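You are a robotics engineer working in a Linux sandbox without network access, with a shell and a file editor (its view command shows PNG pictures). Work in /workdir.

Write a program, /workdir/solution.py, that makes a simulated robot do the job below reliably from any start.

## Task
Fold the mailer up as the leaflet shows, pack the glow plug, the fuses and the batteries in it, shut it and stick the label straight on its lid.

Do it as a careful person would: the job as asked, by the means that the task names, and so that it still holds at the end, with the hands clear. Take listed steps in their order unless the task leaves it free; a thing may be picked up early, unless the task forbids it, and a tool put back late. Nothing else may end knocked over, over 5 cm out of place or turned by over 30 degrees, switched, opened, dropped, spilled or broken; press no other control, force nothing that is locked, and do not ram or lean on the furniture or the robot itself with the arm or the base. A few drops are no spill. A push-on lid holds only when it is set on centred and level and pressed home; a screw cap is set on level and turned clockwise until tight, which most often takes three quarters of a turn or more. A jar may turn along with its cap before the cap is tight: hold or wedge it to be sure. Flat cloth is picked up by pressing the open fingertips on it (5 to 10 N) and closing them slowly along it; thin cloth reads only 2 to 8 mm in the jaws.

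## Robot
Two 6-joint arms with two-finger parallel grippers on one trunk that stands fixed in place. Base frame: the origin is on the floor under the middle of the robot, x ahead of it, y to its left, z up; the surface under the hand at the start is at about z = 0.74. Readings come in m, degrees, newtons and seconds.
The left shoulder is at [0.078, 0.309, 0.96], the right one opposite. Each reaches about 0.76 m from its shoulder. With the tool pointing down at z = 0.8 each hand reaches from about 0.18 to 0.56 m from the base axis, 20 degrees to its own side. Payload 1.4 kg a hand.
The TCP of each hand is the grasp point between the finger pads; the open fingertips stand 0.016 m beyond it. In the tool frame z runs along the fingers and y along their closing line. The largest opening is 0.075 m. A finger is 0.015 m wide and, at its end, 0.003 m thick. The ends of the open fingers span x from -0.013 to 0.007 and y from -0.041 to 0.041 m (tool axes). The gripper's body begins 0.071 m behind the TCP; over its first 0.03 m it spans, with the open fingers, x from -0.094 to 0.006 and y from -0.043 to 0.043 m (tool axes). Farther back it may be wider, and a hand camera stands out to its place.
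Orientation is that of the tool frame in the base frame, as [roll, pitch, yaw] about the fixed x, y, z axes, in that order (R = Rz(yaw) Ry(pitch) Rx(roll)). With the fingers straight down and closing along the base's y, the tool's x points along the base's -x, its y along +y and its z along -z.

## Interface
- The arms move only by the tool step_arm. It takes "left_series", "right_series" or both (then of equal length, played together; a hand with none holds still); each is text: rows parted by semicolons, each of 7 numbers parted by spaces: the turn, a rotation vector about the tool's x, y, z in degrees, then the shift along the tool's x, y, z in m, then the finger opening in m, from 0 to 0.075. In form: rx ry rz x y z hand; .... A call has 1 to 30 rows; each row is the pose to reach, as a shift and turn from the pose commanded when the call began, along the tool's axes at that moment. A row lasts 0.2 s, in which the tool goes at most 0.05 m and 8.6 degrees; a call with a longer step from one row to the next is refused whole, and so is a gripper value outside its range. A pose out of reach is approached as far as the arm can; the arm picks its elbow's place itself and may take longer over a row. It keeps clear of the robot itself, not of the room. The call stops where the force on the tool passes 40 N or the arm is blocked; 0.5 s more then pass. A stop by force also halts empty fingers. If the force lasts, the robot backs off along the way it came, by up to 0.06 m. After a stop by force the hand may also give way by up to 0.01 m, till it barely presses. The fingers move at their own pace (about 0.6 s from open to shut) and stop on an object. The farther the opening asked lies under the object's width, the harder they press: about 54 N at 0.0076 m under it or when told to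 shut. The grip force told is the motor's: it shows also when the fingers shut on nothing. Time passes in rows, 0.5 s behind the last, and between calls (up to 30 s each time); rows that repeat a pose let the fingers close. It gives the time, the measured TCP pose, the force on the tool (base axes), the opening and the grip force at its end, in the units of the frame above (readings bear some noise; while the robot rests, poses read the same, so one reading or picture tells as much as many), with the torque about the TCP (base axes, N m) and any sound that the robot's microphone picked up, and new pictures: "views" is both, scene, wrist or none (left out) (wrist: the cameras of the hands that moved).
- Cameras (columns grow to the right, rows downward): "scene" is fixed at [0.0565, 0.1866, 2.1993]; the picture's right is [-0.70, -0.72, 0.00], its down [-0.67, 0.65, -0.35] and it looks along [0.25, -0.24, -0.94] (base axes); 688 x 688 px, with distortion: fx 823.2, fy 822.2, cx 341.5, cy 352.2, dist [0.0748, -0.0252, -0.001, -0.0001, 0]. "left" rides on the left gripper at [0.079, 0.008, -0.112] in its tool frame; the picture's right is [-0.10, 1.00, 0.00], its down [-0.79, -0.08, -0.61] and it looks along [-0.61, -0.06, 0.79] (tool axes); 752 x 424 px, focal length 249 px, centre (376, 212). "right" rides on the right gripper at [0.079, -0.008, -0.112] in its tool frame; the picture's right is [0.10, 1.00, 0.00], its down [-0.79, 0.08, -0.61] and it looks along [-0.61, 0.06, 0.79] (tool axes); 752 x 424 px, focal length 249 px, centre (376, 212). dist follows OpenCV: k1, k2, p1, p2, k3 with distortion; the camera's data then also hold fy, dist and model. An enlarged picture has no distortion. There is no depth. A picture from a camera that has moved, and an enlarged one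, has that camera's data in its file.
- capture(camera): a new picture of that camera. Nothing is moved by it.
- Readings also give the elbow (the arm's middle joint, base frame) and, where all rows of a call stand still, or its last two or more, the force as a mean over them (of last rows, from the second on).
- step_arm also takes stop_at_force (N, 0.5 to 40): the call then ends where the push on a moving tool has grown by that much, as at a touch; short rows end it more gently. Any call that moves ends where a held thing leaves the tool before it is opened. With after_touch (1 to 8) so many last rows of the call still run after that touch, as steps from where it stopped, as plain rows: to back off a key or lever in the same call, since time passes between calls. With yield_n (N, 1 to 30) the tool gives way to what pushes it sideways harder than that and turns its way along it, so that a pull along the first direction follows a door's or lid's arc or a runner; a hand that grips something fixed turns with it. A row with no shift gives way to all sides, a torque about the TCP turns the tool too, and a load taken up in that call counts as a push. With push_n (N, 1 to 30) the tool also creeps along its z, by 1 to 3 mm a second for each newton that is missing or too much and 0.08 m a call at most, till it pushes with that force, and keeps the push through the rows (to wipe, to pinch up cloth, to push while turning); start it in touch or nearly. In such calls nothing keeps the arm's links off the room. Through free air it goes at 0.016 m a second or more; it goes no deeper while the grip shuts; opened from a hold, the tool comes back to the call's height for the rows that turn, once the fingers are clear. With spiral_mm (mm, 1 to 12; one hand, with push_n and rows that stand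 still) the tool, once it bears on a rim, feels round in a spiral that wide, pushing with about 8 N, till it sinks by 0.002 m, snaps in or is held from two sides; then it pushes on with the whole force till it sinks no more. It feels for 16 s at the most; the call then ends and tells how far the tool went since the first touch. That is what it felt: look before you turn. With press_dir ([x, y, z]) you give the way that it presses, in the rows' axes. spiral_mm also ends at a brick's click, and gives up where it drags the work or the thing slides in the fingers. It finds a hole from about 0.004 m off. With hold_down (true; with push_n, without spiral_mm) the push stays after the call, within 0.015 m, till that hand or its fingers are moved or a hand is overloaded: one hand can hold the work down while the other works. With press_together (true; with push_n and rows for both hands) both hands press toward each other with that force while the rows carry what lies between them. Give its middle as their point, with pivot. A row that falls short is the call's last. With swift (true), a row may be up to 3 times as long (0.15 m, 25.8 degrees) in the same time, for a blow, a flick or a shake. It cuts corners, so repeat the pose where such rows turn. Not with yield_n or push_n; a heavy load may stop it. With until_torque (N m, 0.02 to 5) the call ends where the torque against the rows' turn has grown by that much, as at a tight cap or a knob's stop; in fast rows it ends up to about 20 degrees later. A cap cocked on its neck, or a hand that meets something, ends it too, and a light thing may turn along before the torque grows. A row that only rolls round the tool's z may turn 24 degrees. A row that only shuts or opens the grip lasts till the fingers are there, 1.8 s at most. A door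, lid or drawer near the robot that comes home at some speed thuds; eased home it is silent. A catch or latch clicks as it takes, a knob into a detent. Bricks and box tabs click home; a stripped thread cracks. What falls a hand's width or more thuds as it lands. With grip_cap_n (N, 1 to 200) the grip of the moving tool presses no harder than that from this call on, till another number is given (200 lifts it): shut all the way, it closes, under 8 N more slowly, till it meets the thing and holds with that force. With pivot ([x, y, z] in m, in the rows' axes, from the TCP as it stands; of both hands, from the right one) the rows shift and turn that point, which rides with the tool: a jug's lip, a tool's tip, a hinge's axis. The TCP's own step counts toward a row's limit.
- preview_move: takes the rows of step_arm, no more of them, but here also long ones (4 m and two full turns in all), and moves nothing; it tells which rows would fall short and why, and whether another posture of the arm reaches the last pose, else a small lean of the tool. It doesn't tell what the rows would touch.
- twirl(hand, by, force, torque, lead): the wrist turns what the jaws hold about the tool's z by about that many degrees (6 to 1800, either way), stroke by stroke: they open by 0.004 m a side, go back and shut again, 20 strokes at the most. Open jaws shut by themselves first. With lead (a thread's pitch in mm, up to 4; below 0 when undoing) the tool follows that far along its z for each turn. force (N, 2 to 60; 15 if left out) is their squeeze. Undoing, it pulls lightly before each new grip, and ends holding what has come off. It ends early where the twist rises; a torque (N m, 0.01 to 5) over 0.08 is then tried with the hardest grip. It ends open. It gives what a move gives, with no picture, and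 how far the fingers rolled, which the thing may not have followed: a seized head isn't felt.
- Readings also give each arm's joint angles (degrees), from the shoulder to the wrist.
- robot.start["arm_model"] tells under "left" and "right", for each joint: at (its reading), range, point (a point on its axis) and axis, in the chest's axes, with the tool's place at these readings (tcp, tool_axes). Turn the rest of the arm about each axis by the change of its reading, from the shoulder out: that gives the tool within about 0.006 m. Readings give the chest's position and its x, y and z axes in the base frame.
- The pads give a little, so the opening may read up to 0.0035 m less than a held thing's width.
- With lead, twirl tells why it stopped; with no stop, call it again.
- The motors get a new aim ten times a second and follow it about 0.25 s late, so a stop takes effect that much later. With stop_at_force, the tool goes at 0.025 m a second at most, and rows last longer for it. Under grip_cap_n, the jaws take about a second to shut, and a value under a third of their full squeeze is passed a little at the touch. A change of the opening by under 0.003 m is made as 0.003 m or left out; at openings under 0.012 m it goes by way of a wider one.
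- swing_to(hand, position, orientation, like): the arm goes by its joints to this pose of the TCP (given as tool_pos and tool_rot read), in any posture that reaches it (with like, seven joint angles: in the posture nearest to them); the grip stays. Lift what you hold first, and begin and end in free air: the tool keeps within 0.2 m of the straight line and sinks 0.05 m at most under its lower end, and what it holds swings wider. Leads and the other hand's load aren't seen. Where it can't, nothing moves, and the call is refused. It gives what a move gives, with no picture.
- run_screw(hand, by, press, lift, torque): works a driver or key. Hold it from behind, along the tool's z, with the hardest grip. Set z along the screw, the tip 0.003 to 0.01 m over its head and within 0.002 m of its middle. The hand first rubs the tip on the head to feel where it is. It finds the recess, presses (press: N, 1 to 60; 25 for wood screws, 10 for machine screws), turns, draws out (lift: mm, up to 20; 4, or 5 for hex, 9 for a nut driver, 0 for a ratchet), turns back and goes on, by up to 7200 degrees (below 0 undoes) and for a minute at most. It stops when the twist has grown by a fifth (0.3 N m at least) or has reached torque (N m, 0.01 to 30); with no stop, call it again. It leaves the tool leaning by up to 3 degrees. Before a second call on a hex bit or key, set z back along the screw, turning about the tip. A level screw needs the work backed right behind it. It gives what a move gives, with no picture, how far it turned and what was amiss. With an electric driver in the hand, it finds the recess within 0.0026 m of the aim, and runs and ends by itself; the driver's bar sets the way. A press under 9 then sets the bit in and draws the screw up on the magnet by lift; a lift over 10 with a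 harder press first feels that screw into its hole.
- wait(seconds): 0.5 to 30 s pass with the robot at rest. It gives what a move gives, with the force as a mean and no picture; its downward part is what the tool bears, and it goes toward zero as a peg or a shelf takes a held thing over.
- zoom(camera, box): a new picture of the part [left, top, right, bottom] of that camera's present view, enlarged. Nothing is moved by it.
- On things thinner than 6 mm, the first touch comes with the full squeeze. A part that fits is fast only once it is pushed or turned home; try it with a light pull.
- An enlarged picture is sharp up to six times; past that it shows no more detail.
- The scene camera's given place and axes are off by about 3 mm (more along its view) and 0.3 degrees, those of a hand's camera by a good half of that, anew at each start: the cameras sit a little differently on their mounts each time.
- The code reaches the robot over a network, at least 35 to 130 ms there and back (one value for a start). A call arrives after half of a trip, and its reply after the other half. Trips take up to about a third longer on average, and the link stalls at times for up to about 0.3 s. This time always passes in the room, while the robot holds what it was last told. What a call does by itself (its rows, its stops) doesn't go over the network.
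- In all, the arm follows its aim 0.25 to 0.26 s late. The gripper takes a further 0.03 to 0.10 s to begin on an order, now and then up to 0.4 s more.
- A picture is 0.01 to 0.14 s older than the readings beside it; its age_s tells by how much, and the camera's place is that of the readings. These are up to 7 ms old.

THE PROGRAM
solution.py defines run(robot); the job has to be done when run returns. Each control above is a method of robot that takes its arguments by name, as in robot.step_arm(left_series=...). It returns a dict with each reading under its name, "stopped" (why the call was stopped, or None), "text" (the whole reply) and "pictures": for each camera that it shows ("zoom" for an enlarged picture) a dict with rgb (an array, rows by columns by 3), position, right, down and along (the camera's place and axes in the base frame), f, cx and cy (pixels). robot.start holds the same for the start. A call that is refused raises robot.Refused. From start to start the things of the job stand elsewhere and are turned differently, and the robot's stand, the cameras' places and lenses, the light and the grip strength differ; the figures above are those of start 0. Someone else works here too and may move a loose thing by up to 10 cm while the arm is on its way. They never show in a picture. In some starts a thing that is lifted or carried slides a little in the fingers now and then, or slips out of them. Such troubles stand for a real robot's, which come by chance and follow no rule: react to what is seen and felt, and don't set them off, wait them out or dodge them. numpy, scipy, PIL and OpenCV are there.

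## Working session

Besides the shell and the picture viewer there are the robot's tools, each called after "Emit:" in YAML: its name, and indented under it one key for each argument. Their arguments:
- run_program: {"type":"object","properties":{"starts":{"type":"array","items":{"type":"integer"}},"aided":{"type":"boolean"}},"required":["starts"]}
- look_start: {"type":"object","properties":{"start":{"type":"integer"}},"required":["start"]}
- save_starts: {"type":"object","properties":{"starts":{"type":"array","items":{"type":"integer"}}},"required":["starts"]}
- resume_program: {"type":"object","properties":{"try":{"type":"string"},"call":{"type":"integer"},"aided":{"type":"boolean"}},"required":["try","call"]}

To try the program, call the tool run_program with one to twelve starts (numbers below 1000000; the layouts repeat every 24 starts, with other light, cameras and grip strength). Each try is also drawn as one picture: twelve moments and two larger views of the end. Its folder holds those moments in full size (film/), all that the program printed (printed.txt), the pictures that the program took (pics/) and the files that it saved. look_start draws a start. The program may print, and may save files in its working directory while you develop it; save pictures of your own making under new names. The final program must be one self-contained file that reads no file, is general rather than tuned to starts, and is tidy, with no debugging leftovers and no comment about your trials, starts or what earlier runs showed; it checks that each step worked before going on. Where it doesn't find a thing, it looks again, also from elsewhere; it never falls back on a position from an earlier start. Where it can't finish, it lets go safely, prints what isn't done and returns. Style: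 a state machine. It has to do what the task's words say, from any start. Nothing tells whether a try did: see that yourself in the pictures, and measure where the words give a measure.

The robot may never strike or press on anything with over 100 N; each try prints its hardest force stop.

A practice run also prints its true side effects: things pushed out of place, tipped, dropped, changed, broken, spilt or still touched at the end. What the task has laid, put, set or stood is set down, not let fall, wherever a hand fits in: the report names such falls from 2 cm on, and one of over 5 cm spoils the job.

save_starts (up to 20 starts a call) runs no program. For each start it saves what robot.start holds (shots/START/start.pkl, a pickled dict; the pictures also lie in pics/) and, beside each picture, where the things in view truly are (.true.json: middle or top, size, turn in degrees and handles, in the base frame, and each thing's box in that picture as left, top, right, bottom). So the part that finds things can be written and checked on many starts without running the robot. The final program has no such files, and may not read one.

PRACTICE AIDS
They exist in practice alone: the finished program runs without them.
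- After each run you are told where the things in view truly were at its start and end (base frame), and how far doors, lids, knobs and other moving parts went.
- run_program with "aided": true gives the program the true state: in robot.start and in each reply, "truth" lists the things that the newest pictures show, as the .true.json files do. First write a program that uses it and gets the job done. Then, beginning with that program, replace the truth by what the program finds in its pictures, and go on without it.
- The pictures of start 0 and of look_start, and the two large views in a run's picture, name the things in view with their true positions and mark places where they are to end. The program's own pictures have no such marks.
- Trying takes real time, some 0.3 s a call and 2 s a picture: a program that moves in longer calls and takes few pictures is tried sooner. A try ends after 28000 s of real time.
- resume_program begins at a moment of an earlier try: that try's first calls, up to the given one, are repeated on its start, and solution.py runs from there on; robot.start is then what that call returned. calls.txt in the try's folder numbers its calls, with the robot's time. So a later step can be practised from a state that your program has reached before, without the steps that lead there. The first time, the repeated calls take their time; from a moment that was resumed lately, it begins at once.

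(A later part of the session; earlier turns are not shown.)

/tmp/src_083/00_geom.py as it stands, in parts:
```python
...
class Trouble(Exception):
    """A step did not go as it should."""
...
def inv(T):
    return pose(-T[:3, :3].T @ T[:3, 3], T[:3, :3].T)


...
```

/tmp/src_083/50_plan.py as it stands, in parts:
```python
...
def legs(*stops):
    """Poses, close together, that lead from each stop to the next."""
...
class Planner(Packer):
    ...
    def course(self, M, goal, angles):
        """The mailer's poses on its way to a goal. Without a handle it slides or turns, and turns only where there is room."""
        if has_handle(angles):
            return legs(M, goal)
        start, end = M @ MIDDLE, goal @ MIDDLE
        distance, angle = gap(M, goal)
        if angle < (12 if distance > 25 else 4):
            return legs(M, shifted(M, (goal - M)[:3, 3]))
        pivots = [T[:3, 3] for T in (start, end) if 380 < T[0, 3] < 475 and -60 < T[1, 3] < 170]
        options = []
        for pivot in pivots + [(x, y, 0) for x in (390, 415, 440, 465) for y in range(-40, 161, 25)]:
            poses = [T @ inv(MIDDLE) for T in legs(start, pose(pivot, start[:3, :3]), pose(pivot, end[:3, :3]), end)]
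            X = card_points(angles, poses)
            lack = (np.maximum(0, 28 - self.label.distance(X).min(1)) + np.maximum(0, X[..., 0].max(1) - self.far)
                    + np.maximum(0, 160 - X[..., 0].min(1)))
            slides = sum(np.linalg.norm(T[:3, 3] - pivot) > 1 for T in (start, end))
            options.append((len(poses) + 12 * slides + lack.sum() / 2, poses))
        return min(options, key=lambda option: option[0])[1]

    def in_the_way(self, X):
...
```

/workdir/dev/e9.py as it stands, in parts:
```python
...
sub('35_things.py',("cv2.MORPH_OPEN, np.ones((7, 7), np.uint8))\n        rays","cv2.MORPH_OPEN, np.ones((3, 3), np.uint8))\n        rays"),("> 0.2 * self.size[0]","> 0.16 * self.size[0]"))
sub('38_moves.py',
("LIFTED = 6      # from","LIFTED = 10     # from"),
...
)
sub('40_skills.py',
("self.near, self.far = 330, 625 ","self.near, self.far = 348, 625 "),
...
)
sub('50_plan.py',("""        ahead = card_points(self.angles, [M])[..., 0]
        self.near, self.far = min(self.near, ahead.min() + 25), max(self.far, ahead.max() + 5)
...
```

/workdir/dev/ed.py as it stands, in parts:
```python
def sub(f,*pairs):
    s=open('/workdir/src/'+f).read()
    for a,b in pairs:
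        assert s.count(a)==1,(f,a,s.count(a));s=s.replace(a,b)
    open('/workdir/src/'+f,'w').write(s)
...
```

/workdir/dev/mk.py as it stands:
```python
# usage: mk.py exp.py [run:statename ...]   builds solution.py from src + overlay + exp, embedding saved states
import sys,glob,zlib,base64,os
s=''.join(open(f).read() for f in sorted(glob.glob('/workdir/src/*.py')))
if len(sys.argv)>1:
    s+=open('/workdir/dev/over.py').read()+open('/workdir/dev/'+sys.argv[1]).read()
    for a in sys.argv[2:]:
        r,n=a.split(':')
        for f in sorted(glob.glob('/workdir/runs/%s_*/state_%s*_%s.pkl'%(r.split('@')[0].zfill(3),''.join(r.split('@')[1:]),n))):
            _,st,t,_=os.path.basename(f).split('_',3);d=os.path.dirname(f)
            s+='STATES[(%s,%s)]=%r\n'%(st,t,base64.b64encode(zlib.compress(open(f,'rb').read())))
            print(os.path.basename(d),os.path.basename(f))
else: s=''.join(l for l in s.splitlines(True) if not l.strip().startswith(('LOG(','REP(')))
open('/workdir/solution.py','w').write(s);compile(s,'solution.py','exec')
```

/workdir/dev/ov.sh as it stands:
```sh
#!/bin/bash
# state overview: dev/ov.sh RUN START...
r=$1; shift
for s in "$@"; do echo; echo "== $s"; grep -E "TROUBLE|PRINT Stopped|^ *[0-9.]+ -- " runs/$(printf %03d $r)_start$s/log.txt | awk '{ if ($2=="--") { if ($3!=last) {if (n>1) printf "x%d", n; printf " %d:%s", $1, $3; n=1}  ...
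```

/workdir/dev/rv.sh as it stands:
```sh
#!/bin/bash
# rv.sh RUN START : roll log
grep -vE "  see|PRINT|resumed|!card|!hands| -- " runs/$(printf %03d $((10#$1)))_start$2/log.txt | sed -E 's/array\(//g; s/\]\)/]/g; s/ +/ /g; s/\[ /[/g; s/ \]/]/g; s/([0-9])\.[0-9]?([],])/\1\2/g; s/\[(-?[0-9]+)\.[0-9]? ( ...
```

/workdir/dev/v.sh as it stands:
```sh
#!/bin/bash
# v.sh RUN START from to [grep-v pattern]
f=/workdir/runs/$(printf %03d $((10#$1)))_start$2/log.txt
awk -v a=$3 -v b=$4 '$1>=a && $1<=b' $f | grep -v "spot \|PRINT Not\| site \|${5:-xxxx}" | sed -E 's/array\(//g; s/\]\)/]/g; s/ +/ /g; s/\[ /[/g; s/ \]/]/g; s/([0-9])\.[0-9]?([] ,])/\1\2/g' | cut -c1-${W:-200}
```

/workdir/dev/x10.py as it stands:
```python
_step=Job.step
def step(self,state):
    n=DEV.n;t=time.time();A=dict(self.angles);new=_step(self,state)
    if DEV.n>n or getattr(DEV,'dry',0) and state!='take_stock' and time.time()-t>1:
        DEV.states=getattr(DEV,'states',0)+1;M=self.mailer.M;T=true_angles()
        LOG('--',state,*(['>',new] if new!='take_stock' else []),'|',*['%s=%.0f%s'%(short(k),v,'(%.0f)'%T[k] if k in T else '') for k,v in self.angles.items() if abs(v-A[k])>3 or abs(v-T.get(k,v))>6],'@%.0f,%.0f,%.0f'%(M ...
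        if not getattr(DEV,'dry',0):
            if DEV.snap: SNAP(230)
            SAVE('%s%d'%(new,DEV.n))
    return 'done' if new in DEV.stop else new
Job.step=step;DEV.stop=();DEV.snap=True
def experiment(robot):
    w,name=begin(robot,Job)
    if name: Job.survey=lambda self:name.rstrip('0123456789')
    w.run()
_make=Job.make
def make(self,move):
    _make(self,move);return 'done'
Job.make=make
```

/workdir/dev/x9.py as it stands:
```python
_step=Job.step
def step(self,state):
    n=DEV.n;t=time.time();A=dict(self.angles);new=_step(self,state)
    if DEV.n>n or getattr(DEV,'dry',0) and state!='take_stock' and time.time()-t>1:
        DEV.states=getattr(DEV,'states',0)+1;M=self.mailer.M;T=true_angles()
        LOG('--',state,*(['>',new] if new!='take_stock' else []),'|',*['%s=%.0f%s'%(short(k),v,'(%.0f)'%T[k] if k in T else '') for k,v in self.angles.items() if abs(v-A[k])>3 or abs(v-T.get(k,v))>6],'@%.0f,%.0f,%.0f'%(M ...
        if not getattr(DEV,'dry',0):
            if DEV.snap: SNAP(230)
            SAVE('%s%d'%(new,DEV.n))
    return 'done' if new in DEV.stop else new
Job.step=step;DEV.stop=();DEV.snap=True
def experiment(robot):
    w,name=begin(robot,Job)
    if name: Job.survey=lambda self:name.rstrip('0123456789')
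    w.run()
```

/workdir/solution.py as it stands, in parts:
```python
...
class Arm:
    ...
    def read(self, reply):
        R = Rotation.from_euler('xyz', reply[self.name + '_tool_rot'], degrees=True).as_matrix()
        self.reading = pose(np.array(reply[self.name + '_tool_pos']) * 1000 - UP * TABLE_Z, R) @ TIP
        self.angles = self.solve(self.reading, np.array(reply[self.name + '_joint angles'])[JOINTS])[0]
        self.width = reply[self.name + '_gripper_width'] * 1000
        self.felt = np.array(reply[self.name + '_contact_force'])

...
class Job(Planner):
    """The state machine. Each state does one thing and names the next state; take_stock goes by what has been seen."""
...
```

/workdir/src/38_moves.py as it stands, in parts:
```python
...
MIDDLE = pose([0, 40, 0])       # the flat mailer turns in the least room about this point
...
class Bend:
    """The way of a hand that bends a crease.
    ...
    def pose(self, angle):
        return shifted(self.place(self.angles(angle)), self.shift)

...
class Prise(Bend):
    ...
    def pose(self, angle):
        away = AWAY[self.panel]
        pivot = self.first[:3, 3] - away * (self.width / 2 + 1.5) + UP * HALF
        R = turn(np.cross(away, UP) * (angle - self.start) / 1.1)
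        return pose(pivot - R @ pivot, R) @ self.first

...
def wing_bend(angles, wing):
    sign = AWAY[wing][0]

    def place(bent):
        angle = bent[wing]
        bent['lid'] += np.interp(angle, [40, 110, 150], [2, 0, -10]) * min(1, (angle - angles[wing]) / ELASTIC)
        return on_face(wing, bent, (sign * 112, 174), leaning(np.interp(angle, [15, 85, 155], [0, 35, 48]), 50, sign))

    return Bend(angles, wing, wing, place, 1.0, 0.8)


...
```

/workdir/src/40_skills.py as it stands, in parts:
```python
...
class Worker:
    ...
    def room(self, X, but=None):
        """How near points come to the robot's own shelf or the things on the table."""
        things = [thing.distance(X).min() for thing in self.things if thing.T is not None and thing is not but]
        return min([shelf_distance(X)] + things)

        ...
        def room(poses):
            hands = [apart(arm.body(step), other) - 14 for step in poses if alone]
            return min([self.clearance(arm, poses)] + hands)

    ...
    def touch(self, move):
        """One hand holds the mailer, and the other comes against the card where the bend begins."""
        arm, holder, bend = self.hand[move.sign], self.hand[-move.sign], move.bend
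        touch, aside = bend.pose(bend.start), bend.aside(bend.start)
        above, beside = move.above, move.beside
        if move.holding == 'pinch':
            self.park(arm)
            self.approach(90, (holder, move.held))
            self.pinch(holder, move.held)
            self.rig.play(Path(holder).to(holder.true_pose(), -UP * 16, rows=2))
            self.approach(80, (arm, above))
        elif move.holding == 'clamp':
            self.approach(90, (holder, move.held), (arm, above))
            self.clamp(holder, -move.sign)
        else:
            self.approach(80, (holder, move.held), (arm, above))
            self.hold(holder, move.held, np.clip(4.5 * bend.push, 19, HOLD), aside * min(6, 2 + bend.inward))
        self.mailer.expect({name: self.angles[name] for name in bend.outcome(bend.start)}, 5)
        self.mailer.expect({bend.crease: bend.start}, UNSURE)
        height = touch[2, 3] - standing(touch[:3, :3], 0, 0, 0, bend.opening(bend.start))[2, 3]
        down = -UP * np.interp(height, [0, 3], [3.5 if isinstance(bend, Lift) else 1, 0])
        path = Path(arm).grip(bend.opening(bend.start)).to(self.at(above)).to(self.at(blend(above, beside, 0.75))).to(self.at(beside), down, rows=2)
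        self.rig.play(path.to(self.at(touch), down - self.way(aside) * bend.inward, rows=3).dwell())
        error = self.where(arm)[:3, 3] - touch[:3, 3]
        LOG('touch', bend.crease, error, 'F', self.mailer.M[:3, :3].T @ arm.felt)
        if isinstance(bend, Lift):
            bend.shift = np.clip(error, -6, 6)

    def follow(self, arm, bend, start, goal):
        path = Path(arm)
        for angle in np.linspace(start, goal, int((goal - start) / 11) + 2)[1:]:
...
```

```bash
cd /workdir; cat > /tmp/e2.py <<'EOF'
import sys; sys.path.insert(0,'dev')
from ed import *
sub('38_moves.py', ("[2, 0, -10]", "[2, 0, -13]"), ("(sign * 112, 174)", "(sign * 118, 174)"),
    ("    return Bend(angles, wing, wing, place, 1.0, 0.8)", "    bend = Bend(angles, wing, wing, place, 1.8, 0.8)\n    bend.marks = (45, 75, 100, 125)\n    return bend"))
sub('50_plan.py', ("""            slides = sum(np.linalg.norm(T[:3, 3] - pivot) > 1 for T in (start, end))
            options.append((len(poses) + 12 * slides + lack.sum() / 2, poses))
        return min(options, key=lambda option: option[0])[1]
""", """            slides = [np.linalg.norm(T[:3, 3] - pivot) > 14 for T in (start, end)]
            options.append((len(poses) + 12 * sum(slides) + lack.sum() / 2, poses if slides[0] else about(start[:3, 3])))
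        return min(options, key=lambda option: option[0])[1]
"""), ("""            poses = [T @ inv(MIDDLE) for T in legs(start, pose(pivot, start[:3, :3]), pose(pivot, end[:3, :3]), end)]
""", """            poses = about(pivot)
"""), ('''turns only where there is room."""
''', '''turns only where there is room."""
        def about(pivot):
            return [T @ inv(MIDDLE) for T in legs(start, pose(pivot, start[:3, :3]), pose(pivot, end[:3, :3]), end)]

'''))
sub('40_skills.py', ("""            bend.shift = np.clip(error, -6, 6)
""", """            bend.shift = np.clip(error, -6, 6)
        elif np.linalg.norm(error) > 16:
            raise Trouble('the fingers did not get behind the ' + bend.panel)
"""))
EOF
python3 /tmp/e2.py; grep -h "touch right outer" runs/08[03]_start*/log.txt | sed -E 's/[][]/ /g' | awk '{e=sqrt($5*$5+$6*$6+$7*$7); if (e>11) print}'
for r in 083_start87 083_start88 083_start89; do t=$(grep -m1 "touch right wing" runs/$r/log.txt | awk '{print $1}'); ls runs/$r/state_* | awk -F_ -v t=$t '{ if ($4/10<t && $4>best) {best=$4; n=$0} } END {print n}'; done; ls runs/090_start89/state* runs/091_start87/state*; tail -2 runs/090_start89/calls.txt runs/091_start87/calls.txt
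```

```text
848.9 touch right outer    2.9 -17.3   0.1  F  10.7 -4.6  0.3 
881.1 touch right outer    8.2 -16.6  -0.7  F  11.9 -3.9  1.4 
911.8 touch right outer    6.7 -16.8  -1.9  F  10.5 -4.1  0.8 
943.4 touch right outer    3.9 -12.9  -2.2  F  11.1 -4.4  1.9 
974.7 touch right outer    3.4 -12.5  -0.1  F  11.8 -5.1  2.1 
807.1 touch right outer  -7.   1.1  9.   F   2.6 -3.3  3.9 
runs/083_start87/state_87_11692_take_stock768.pkl
runs/083_start88/state_88_10433_take_stock693.pkl
runs/083_start89/state_89_11484_take_stock708.pkl
runs/090_start89/state_89_5956_done374.pkl
runs/091_start87/state_87_8117_done519.pkltail: option used in invalid context -- 2
```

```bash
cd /workdir; sed -i 's/np.linalg.norm(error) > 16/np.linalg.norm(error) > 15/' src/40_skills.py; tail -n 1 runs/090_start89/calls.txt; sed -i "s/name.rstrip('0123456789')/name.rstrip('0123456789').replace('done','take_stock')/" dev/x9.py dev/x10.py; cat dev/x9.py > dev/x12.py; cat >> dev/x12.py <<'EOF'
def fold_flap(self): return 'done'
Job.fold_flap=fold_flap
EOF
python3 dev/mk.py x12.py 83@87:take_stock768 83@88:take_stock693 90@89:done374 91@87:done519; python3 -c "import ast;ast.parse(open('solution.py').read())"; dev/drysum.sh 18 2>&1 | tail -5;  python3 dev/mk.py x12.py 83@87:take_stock768 83@88:take_stock693 90@89:done374
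```

```text
374 597.2 s zoom
083_start87 state_87_11692_take_stock768.pkl
083_start88 state_88_10433_take_stock693.pkl
090_start89 state_89_5956_done374.pkl
091_start87 state_87_8117_done519.pkl
L18 t=627.6  drags=1 moves=10 hands=15, shelf= 
083_start87 state_87_11692_take_stock768.pkl
083_start88 state_88_10433_take_stock693.pkl
090_start89 state_89_5956_done374.pkl
```

Emit:
resume_program:
  try: "083_start87"
  call: 768
  aided: true

```text
start 87: the program ran to its end; ended at 1335 s after 107 calls; force stops 0; side effects: none; picture: runs/092_start87/film.png
truly, at the start (base frame, m): mailer middle [0.526, 0.04, 0.741], turned 74.0 degrees; glow plug middle [0.348, 0.369, 0.749], turned -117.0 degrees; mailer inside top [0.522, 0.041, 0.743], turned 74.0 degrees; fuses middle [0.438, 0.427, 0.748], turned 154.0 degrees; batteries middle [0.582, 0.396, 0.748], turned 38.0 degrees; label middle [0.454, -0.271, 0.815], turned -93.0 degrees; mailer right lid wing middle [0.389, 0.185, 0.741], turned to 0.0 degrees (shut 90.0, open 0.0); label feeder middle [0.495, -0.273, 0.777], turned -93.0 degrees; mailer tuck flap middle [0.285, 0.107, 0.741], turned to -0.0 degrees (shut 90.0, open 0.0); mailer right back ear middle [0.475, 0.173, 0.741], turned to 0.0 degrees (shut 90.0, open 0.0); mailer lid middle [0.362, 0.085, 0.741], turned to -0.0 degrees (shut 90.0, open 0.0); mailer back wall middle [0.443, 0.063, 0.741], turned to -0.0 degrees (shut 90.0, open 0.0); mailer right inner wall middle [0.576, 0.22, 0.741], turned to 0.0 degrees (shut 90.0, open 0.0); mailer right wall top middle [0.567, 0.189, 0.741], turned to 0.0 degrees (shut 90.0, open 0.0); mailer right outer wall middle [0.559, 0.158, 0.741], turned to -0.0 degrees (shut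 90.0, open 0.0); mailer left inner wall middle [0.476, -0.14, 0.741], turned to 0.0 degrees (shut 90.0, open 0.0)
truly, at the end (base frame, m): mailer middle [0.425, -0.016, 0.741], turned -92.0 degrees; glow plug middle [0.396, -0.008, 0.752], turned 87.0 degrees; mailer inside top [0.429, -0.016, 0.743], turned -92.0 degrees; fuses middle [0.439, 0.014, 0.751], turned 179.0 degrees; batteries middle [0.44, -0.043, 0.751], turned -2.0 degrees; label middle [0.454, -0.271, 0.815], turned -93.0 degrees; label feeder middle [0.495, -0.273, 0.777], turned -93.0 degrees; mailer left wall top middle [0.428, 0.074, 0.8], turned to 80.9 degrees (shut 90.0, open 0.0); mailer right wall top middle [0.422, -0.106, 0.8], turned to 80.0 degrees (shut 90.0, open 0.0); mailer left lid wing middle [0.466, 0.061, 0.856], turned to 99.5 degrees (shut 90.0, open 0.0); mailer left front ear middle [0.397, 0.075, 0.769], turned to 89.5 degrees (shut 90.0, open 0.0); mailer right lid wing middle [0.461, -0.095, 0.856], turned to 99.6 degrees (shut 90.0, open 0.0); mailer left outer wall middle [0.428, 0.078, 0.771], turned to 89.6 degrees (shut 90.0, open 0.0); mailer right outer wall middle [0.422, -0.109, 0.771], turned to 89.6 degrees (shut 90.0, open 0.0); mailer left inner wall middle [0.428, 0.071, 0.772], turned to 98.3 degrees (shut 90.0, open 0.0); mailer right inner wall middle [0.422, -0.102, 0.772], turned to 99.2 degrees (shut 90.0, open 0.0)
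truly, parts that move: mailer right lid wing turns from 90 (shut) to 0 (open) degrees: 0 at the start, 0 to 170.7 on the way, 99.6 at the end; mailer tuck flap turns from 90 (shut) to 0 (open) degrees: -0 at the start, -0 to 30.6 on the way, 28.9 at the end; mailer right back ear turns from 90 (shut) to 0 (open) degrees: 0 at the start, 0 to 107.5 on the way, 89.5 at the end; mailer lid turns from 90 (shut) to 0 (open) degrees: -0 at the start, -10.7 to -0 on the way, -1.1 at the end; mailer back wall turns from 90 (shut) to 0 (open) degrees: -0 at the start, -0 to 89.6 on the way, 89.2 at the end; mailer right inner wall turns from 90 (shut) to 0 (open) degrees: 0 at the start, 0 to 104.4 on the way, 99.2 at the end; mailer right wall top turns from 90 (shut) to 0 (open) degrees: 0 at the start, 0 to 93.9 on the way, 80 at the end; mailer right outer wall turns from 90 (shut) to 0 (open) degrees: -0 at the start, -0 to 93.7 on the way, 89.6 at the end
```

Emit:
resume_program:
  try: "090_start89"
  call: 374
  aided: true

```text
start 89: the program ran to its end; ended at 999 s after 292 calls; force stops 0; side effects: none; picture: runs/093_start89/film.png
truly, at the start (base frame, m): mailer middle [0.44, 0.1, 0.741], turned 34.0 degrees; glow plug middle [0.41, 0.392, 0.749], turned -175.0 degrees; mailer inside top [0.438, 0.104, 0.743], turned 34.0 degrees; fuses middle [0.553, 0.447, 0.748], turned -180.0 degrees; batteries middle [0.413, 0.481, 0.748], turned 6.0 degrees; label middle [0.59, -0.283, 0.815], turned -59.0 degrees; mailer left inner wall middle [0.285, -0.004, 0.741], turned to 0.0 degrees (shut 90.0, open 0.0); mailer left wall top middle [0.312, 0.014, 0.741], turned to 0.0 degrees (shut 90.0, open 0.0); mailer left outer wall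 middle [0.338, 0.032, 0.741], turned to -0.0 degrees (shut 90.0, open 0.0); mailer left back ear middle [0.298, 0.106, 0.741], turned to 0.0 degrees (shut 90.0, open 0.0); mailer left front ear middle [0.392, -0.034, 0.741], turned to -0.0 degrees (shut 90.0, open 0.0); mailer left lid wing middle [0.259, 0.184, 0.741], turned to 0.0 degrees (shut 90.0, open 0.0); mailer back wall middle [0.392, 0.171, 0.741], turned to -0.0 degrees (shut 90.0, open 0.0); mailer front wall middle [0.488, 0.03, 0.741], turned to 0.0 degrees (shut 90.0, open 0.0); mailer lid middle [0.345, 0.241, 0.741], turned to -0.0 degrees (shut 90.0, open 0.0); mailer tuck flap middle [0.3, 0.307, 0.741], turned to -0.0 degrees (shut 90.0, open 0.0)
truly, at the end (base frame, m): mailer middle [0.429, 0.0, 0.741], turned -90.0 degrees; glow plug middle [0.406, 0.005, 0.754], turned 91.0 degrees; mailer inside top [0.433, 0.0, 0.743], turned -90.0 degrees; fuses middle [0.446, 0.03, 0.751], turned -179.0 degrees; batteries middle [0.443, -0.028, 0.751], turned -1.0 degrees; label middle [0.59, -0.283, 0.815], turned -59.0 degrees; mailer right wall top middle [0.43, -0.091, 0.8], turned to 80.1 degrees (shut 90.0, open 0.0); mailer left wall top middle [0.429, 0.09, 0.8], turned to 79.9 degrees (shut 90.0, open 0.0); mailer right lid wing middle [0.468, -0.082, 0.856], turned to 89.6 degrees (shut 90.0, open 0.0); mailer left lid wing middle [0.467, 0.078, 0.856], turned to 99.9 degrees (shut 90.0, open 0.0); mailer right outer wall middle [0.43, -0.094, 0.771], turned to 89.6 degrees (shut 90.0, open 0.0); mailer left outer wall middle [0.429, 0.093, 0.771], turned to 89.6 degrees (shut 90.0, open 0.0); mailer right inner wall middle [0.43, -0.087, 0.772], turned to 99.1 degrees (shut 90.0, open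 0.0); mailer left inner wall middle [0.429, 0.086, 0.772], turned to 99.3 degrees (shut 90.0, open 0.0); mailer right back ear middle [0.462, -0.09, 0.77], turned to 89.5 degrees (shut 90.0, open 0.0); mailer tuck flap middle [0.479, 0.0, 0.932], turned to 29.3 degrees (shut 90.0, open 0.0)
truly, parts that move: mailer left inner wall turns from 90 (shut) to 0 (open) degrees: 0 at the start, -1.1 to 106.9 on the way, 99.3 at the end; mailer left wall top turns from 90 (shut) to 0 (open) degrees: 0 at the start, 0 to 99.6 on the way, 79.9 at the end; mailer left outer wall turns from 90 (shut) to 0 (open) degrees: -0 at the start, -0 to 90.5 on the way, 89.6 at the end; mailer left back ear turns from 90 (shut) to 0 (open) degrees: 0 at the start, 0 to 90.1 on the way, 89.5 at the end; mailer left front ear turns from 90 (shut) to 0 (open) degrees: -0 at the start, -0 to 90.2 on the way, 89.5 at the end; mailer left lid wing turns from 90 (shut) to 0 (open) degrees: 0 at the start, 0 to 172 on the way, 99.9 at the end; mailer back wall turns from 90 (shut) to 0 (open) degrees: -0 at the start, -0 to 90 on the way, 89.1 at the end; mailer front wall turns from 90 (shut) to 0 (open) degrees: 0 at the start, 0 to 90.8 on the way, 90.1 at the end
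```

```bash
cd /workdir; cat > dev/w.sh <<'EOF'
#!/bin/bash
W=300 /workdir/dev/v.sh $1 $2 ${3:-0} ${4:-9999} "see\|!card\|!hands\|pinched" | sed -E 's/ (RF|RB|LF|LB|Rou|Rto|Rin|Lou|Lto|Lin|fr|ba|fl)=-?[0-9]+(\([0-9]*\))?//g; s/ @.*//; s/ aim \[[^]]*\]//'
EOF
chmod +x dev/w.sh; dev/w.sh 92 87; dev/ov.sh 93 89; dev/rv.sh 93 89 | awk '$1<800' | cut -c1-170; dev/w.sh 93 89 | grep -E "wing|dwell" | tail -9
```

```text
1170 resumed (87, 11692) take_stock768
1196 touch right wing [0 -2 -3] F [0 6 0]
1198 stroke 51/45 off 4 push 1 out 0 r [113 32 120] F [2 3 -0] | Rwi=34
1200 stroke 65/75 off 3 push 1 out -0 r [102 30 121] F [2 4 -0] | Rwi=49
1201 stroke 97/100 off 3 push 2 out -0 r [83 25 122] F [3 3 -0] | Rwi=87
1202 stroke 123/125 off 3 push 2 out 0 r [62 30 121] F [3 -3 1] | Rwi=118
1204 stroke 165/168 off 14 push 2 out -0 r [59 63 112] F [3 -5 2] | li=-8 Rwi=139
1204 stroke 169/168 off 6 push 3 out 1 r [52 63 115] F [2 -4 1] | li=-10 Rwi=143
1208 dwell r [49 62 116] F [2 -4 1] | li=-10 Rwi=146
1224 -- fold_wings | Rwi=85(84)
1254 touch right wing [-1 -4 -1] F [1 -3 1]
1255 stroke 122/125 off 6 push 1 out 0 r [61 28 119] F [1 -3 0] | Rwi=124
1257 stroke 161/168 off 10 push 2 out -1 r [53 58 111] F [2 -4 1] | li=-7 Rwi=164
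1257 stroke 166/168 off 6 push 3 out -0 r [50 60 114] F [1 -5 2] | li=-7 Rwi=169
1261 dwell r [50 61 115] F [1 -4 1] | li=-7 Rwi=171
1277 -- fold_wings | Rwi=98(100)
1304 touch left wing [-0 -5 -4] F [-1 5 -0]
1306 stroke 53/45 off 5 push 1 out 0 l [-113 30 119] F [-2 4 -0] | Lwi=38
1307 stroke 67/75 off 1 push 1 out -1 l [-103 28 120] F [-1 3 -0] | Lwi=52
1308 stroke 94/100 off 2 push 2 out -1 l [-85 25 120] F [-2 3 -1] | Lwi=85
1309 stroke 122/125 off 1 push 2 out -0 l [-66 33 122] F [-3 -4 1] | li=-3 Lwi=122
1311 stroke 164/168 off 5 push 3 out -0 l [-52 62 118] F [-3 -4 2] | li=-11 Lwi=167
1312 stroke 167/168 off 2 push 3 out 0 l [-50 62 119] F [-1 -5 1] | li=-11 Lwi=169
1315 dwell l [-49 64 121] F [-1 -4 1] | li=-11 Lwi=172
1331 -- fold_wings | Lwi=99(100)

== 89
 623:roll_sidesx2 709:move_mailer 746:pack 770:set_carton_in 785:check_packingx2 810:pack 831:set_carton_in 837:check_packing 858:pack 878:set_carton_in 885:check_packing 937:fold_wingsx2
607.9 hold r [29 -12 5] F [5 -4 19] | fr=88 ba=90 RF=90 RB=90 Rou=90 Rto=80 Rin=99 LF=84 @439,92,-87
610.6 touch left outer [1 -3 0] F [-3 1 0]
613.1 stroke 73/70 off 2 push 1.7 out 0.0 l [-96 -2 109] F [-1 -0 -1] | fr=88 ba=87 RF=90 RB=90 Rou=90 Rto=80 Rin=99 @439,92,-87
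616.7 dwell l [-96 -1 109] F [-0 1 -1] | fr=88 ba=87 RF=90 RB=90 Rou=90 Rto=80 Rin=99 @439,92,-87
644.8 pinched r [39 -58 32] F [0 -1 0] w 2.7 | fr=88 ba=87 RF=90 RB=90 Rou=90 Rto=80 Rin=99 LF=88 @442,92,-86
654.6 touch left outer [3 -0 2] F [-2 1 0]
660.4 at155 est 87.5 88.3 l [-103 -5 59] F [-5 -2 4] w 49.0 r [41 -57 34] F [3 0 19] w 2.7 | fr=88 RF=90 Rou=90 Rto=80 Rin=99 LF=90 LB=90 @442,92,-87
664.4 curled l [-84 -0 44] F [1 -2 3] w 34.0 | fr=88 RF=90 Rou=90 Rto=80 Rin=99 LF=90 LB=90 @442,92,-87
665.9 rolled l [-85 1 21] F [-2 -2 8] w 28.7 | fr=88 RF=90 Rou=90 Rto=80 Rin=99 LF=90 LB=90 @442,92,-87
670.3 squeezed l [-89 3 22] F [-2 -4 2] w 8.9 | fr=88 RF=90 Rou=90 Rto=80 Rin=99 LF=90 LB=90 @443,91,-87
673.1 regripped 8 l [-92 2 22] F [2 2 0] w 8.7 | fr=88 RF=90 Rou=90 Rto=80 Rin=99 LF=90 LB=90 @443,91,-87
675.0 TEXT heard: click, click
675.0 slid l [-92 -0 17] F [-0 -4 24] w 8.7 | fr=88 RF=90 Rou=90 Rto=80 Rin=99 LF=90 LB=90 @443,91,-87
678.7 up l [-90 5 81] F [-0 -1 -1] w 30.8 | fr=89 RF=90 Rou=90 Rto=80 Rin=99 LF=90 @443,91,-87
684.4 move [439.8 93] -86.9 -> [424. -5] -90.0
702.6 pinched r [16 -56 33] F [1 -1 1] w 2.9 | fr=90 ba=89 RF=90 RB=90 Rou=90 Rto=80 Rin=99 LF=90 @446,92,-88
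705.6 hauling lag [1] r [110 -76 33] F [-3 3 -1] w 2.9 | fr=90 ba=89 RF=90 RB=90 Rou=90 Rto=80 Rin=99 LF=90 @427,-1,-90
721.5 spot glow plug scene ([534, 528, 9], 5)
721.5 spot fuses scene ([570, 450, 8], -13)
721.5 spot batteries scene ([409, 491. , 7], 20)
729.0 spot glow plug left ([534. , 531. , 12], 6)
746.5 gripped glow plug 21.3 [-2 -1 -4]
767.5 set l [-1 1 25] F [-0 -0 3] w 21.1 | fr=90 ba=89 RF=90 Rou=90 Rto=80 Rin=99 @427,-1,-90
772.9 inside [np.True_, np.False_, np.False_] ([3, 5, 5], np.float64(6.000216981356623))
783.4 pushed l [8 -6 16] F [-1 -2 6] | fr=90 ba=89 RF=90 RB=90 Rou=90 Rto=80 Rin=99 @423,-1,-90
787.2 inside [np.True_, np.False_, np.False_] None
798.5 spot fuses left ([572, 455, 8], -12)
616 dwell l [-96 -1 109] F [-0 1 -1] |
911 touch right wing [0 -4 -5] F [1 7 -1]
923 dwell r [44 63 122] F [2 -4 1] | li=-10 Rwi=156
937 -- fold_wings | Rwi=91(90)
969 touch left wing [1 -3 -5] F [-0 6 -1]
980 dwell l [-46 64 118] F [-2 -5 2] | li=-10 Lwi=172
995 -- fold_wings | Lwi=99(100)
```

```bash
cd /workdir; python3 dev/mk.py x9.py; cp -r src /tmp/src_094; grep -c "def curl" solution.py
```

```text
1
```

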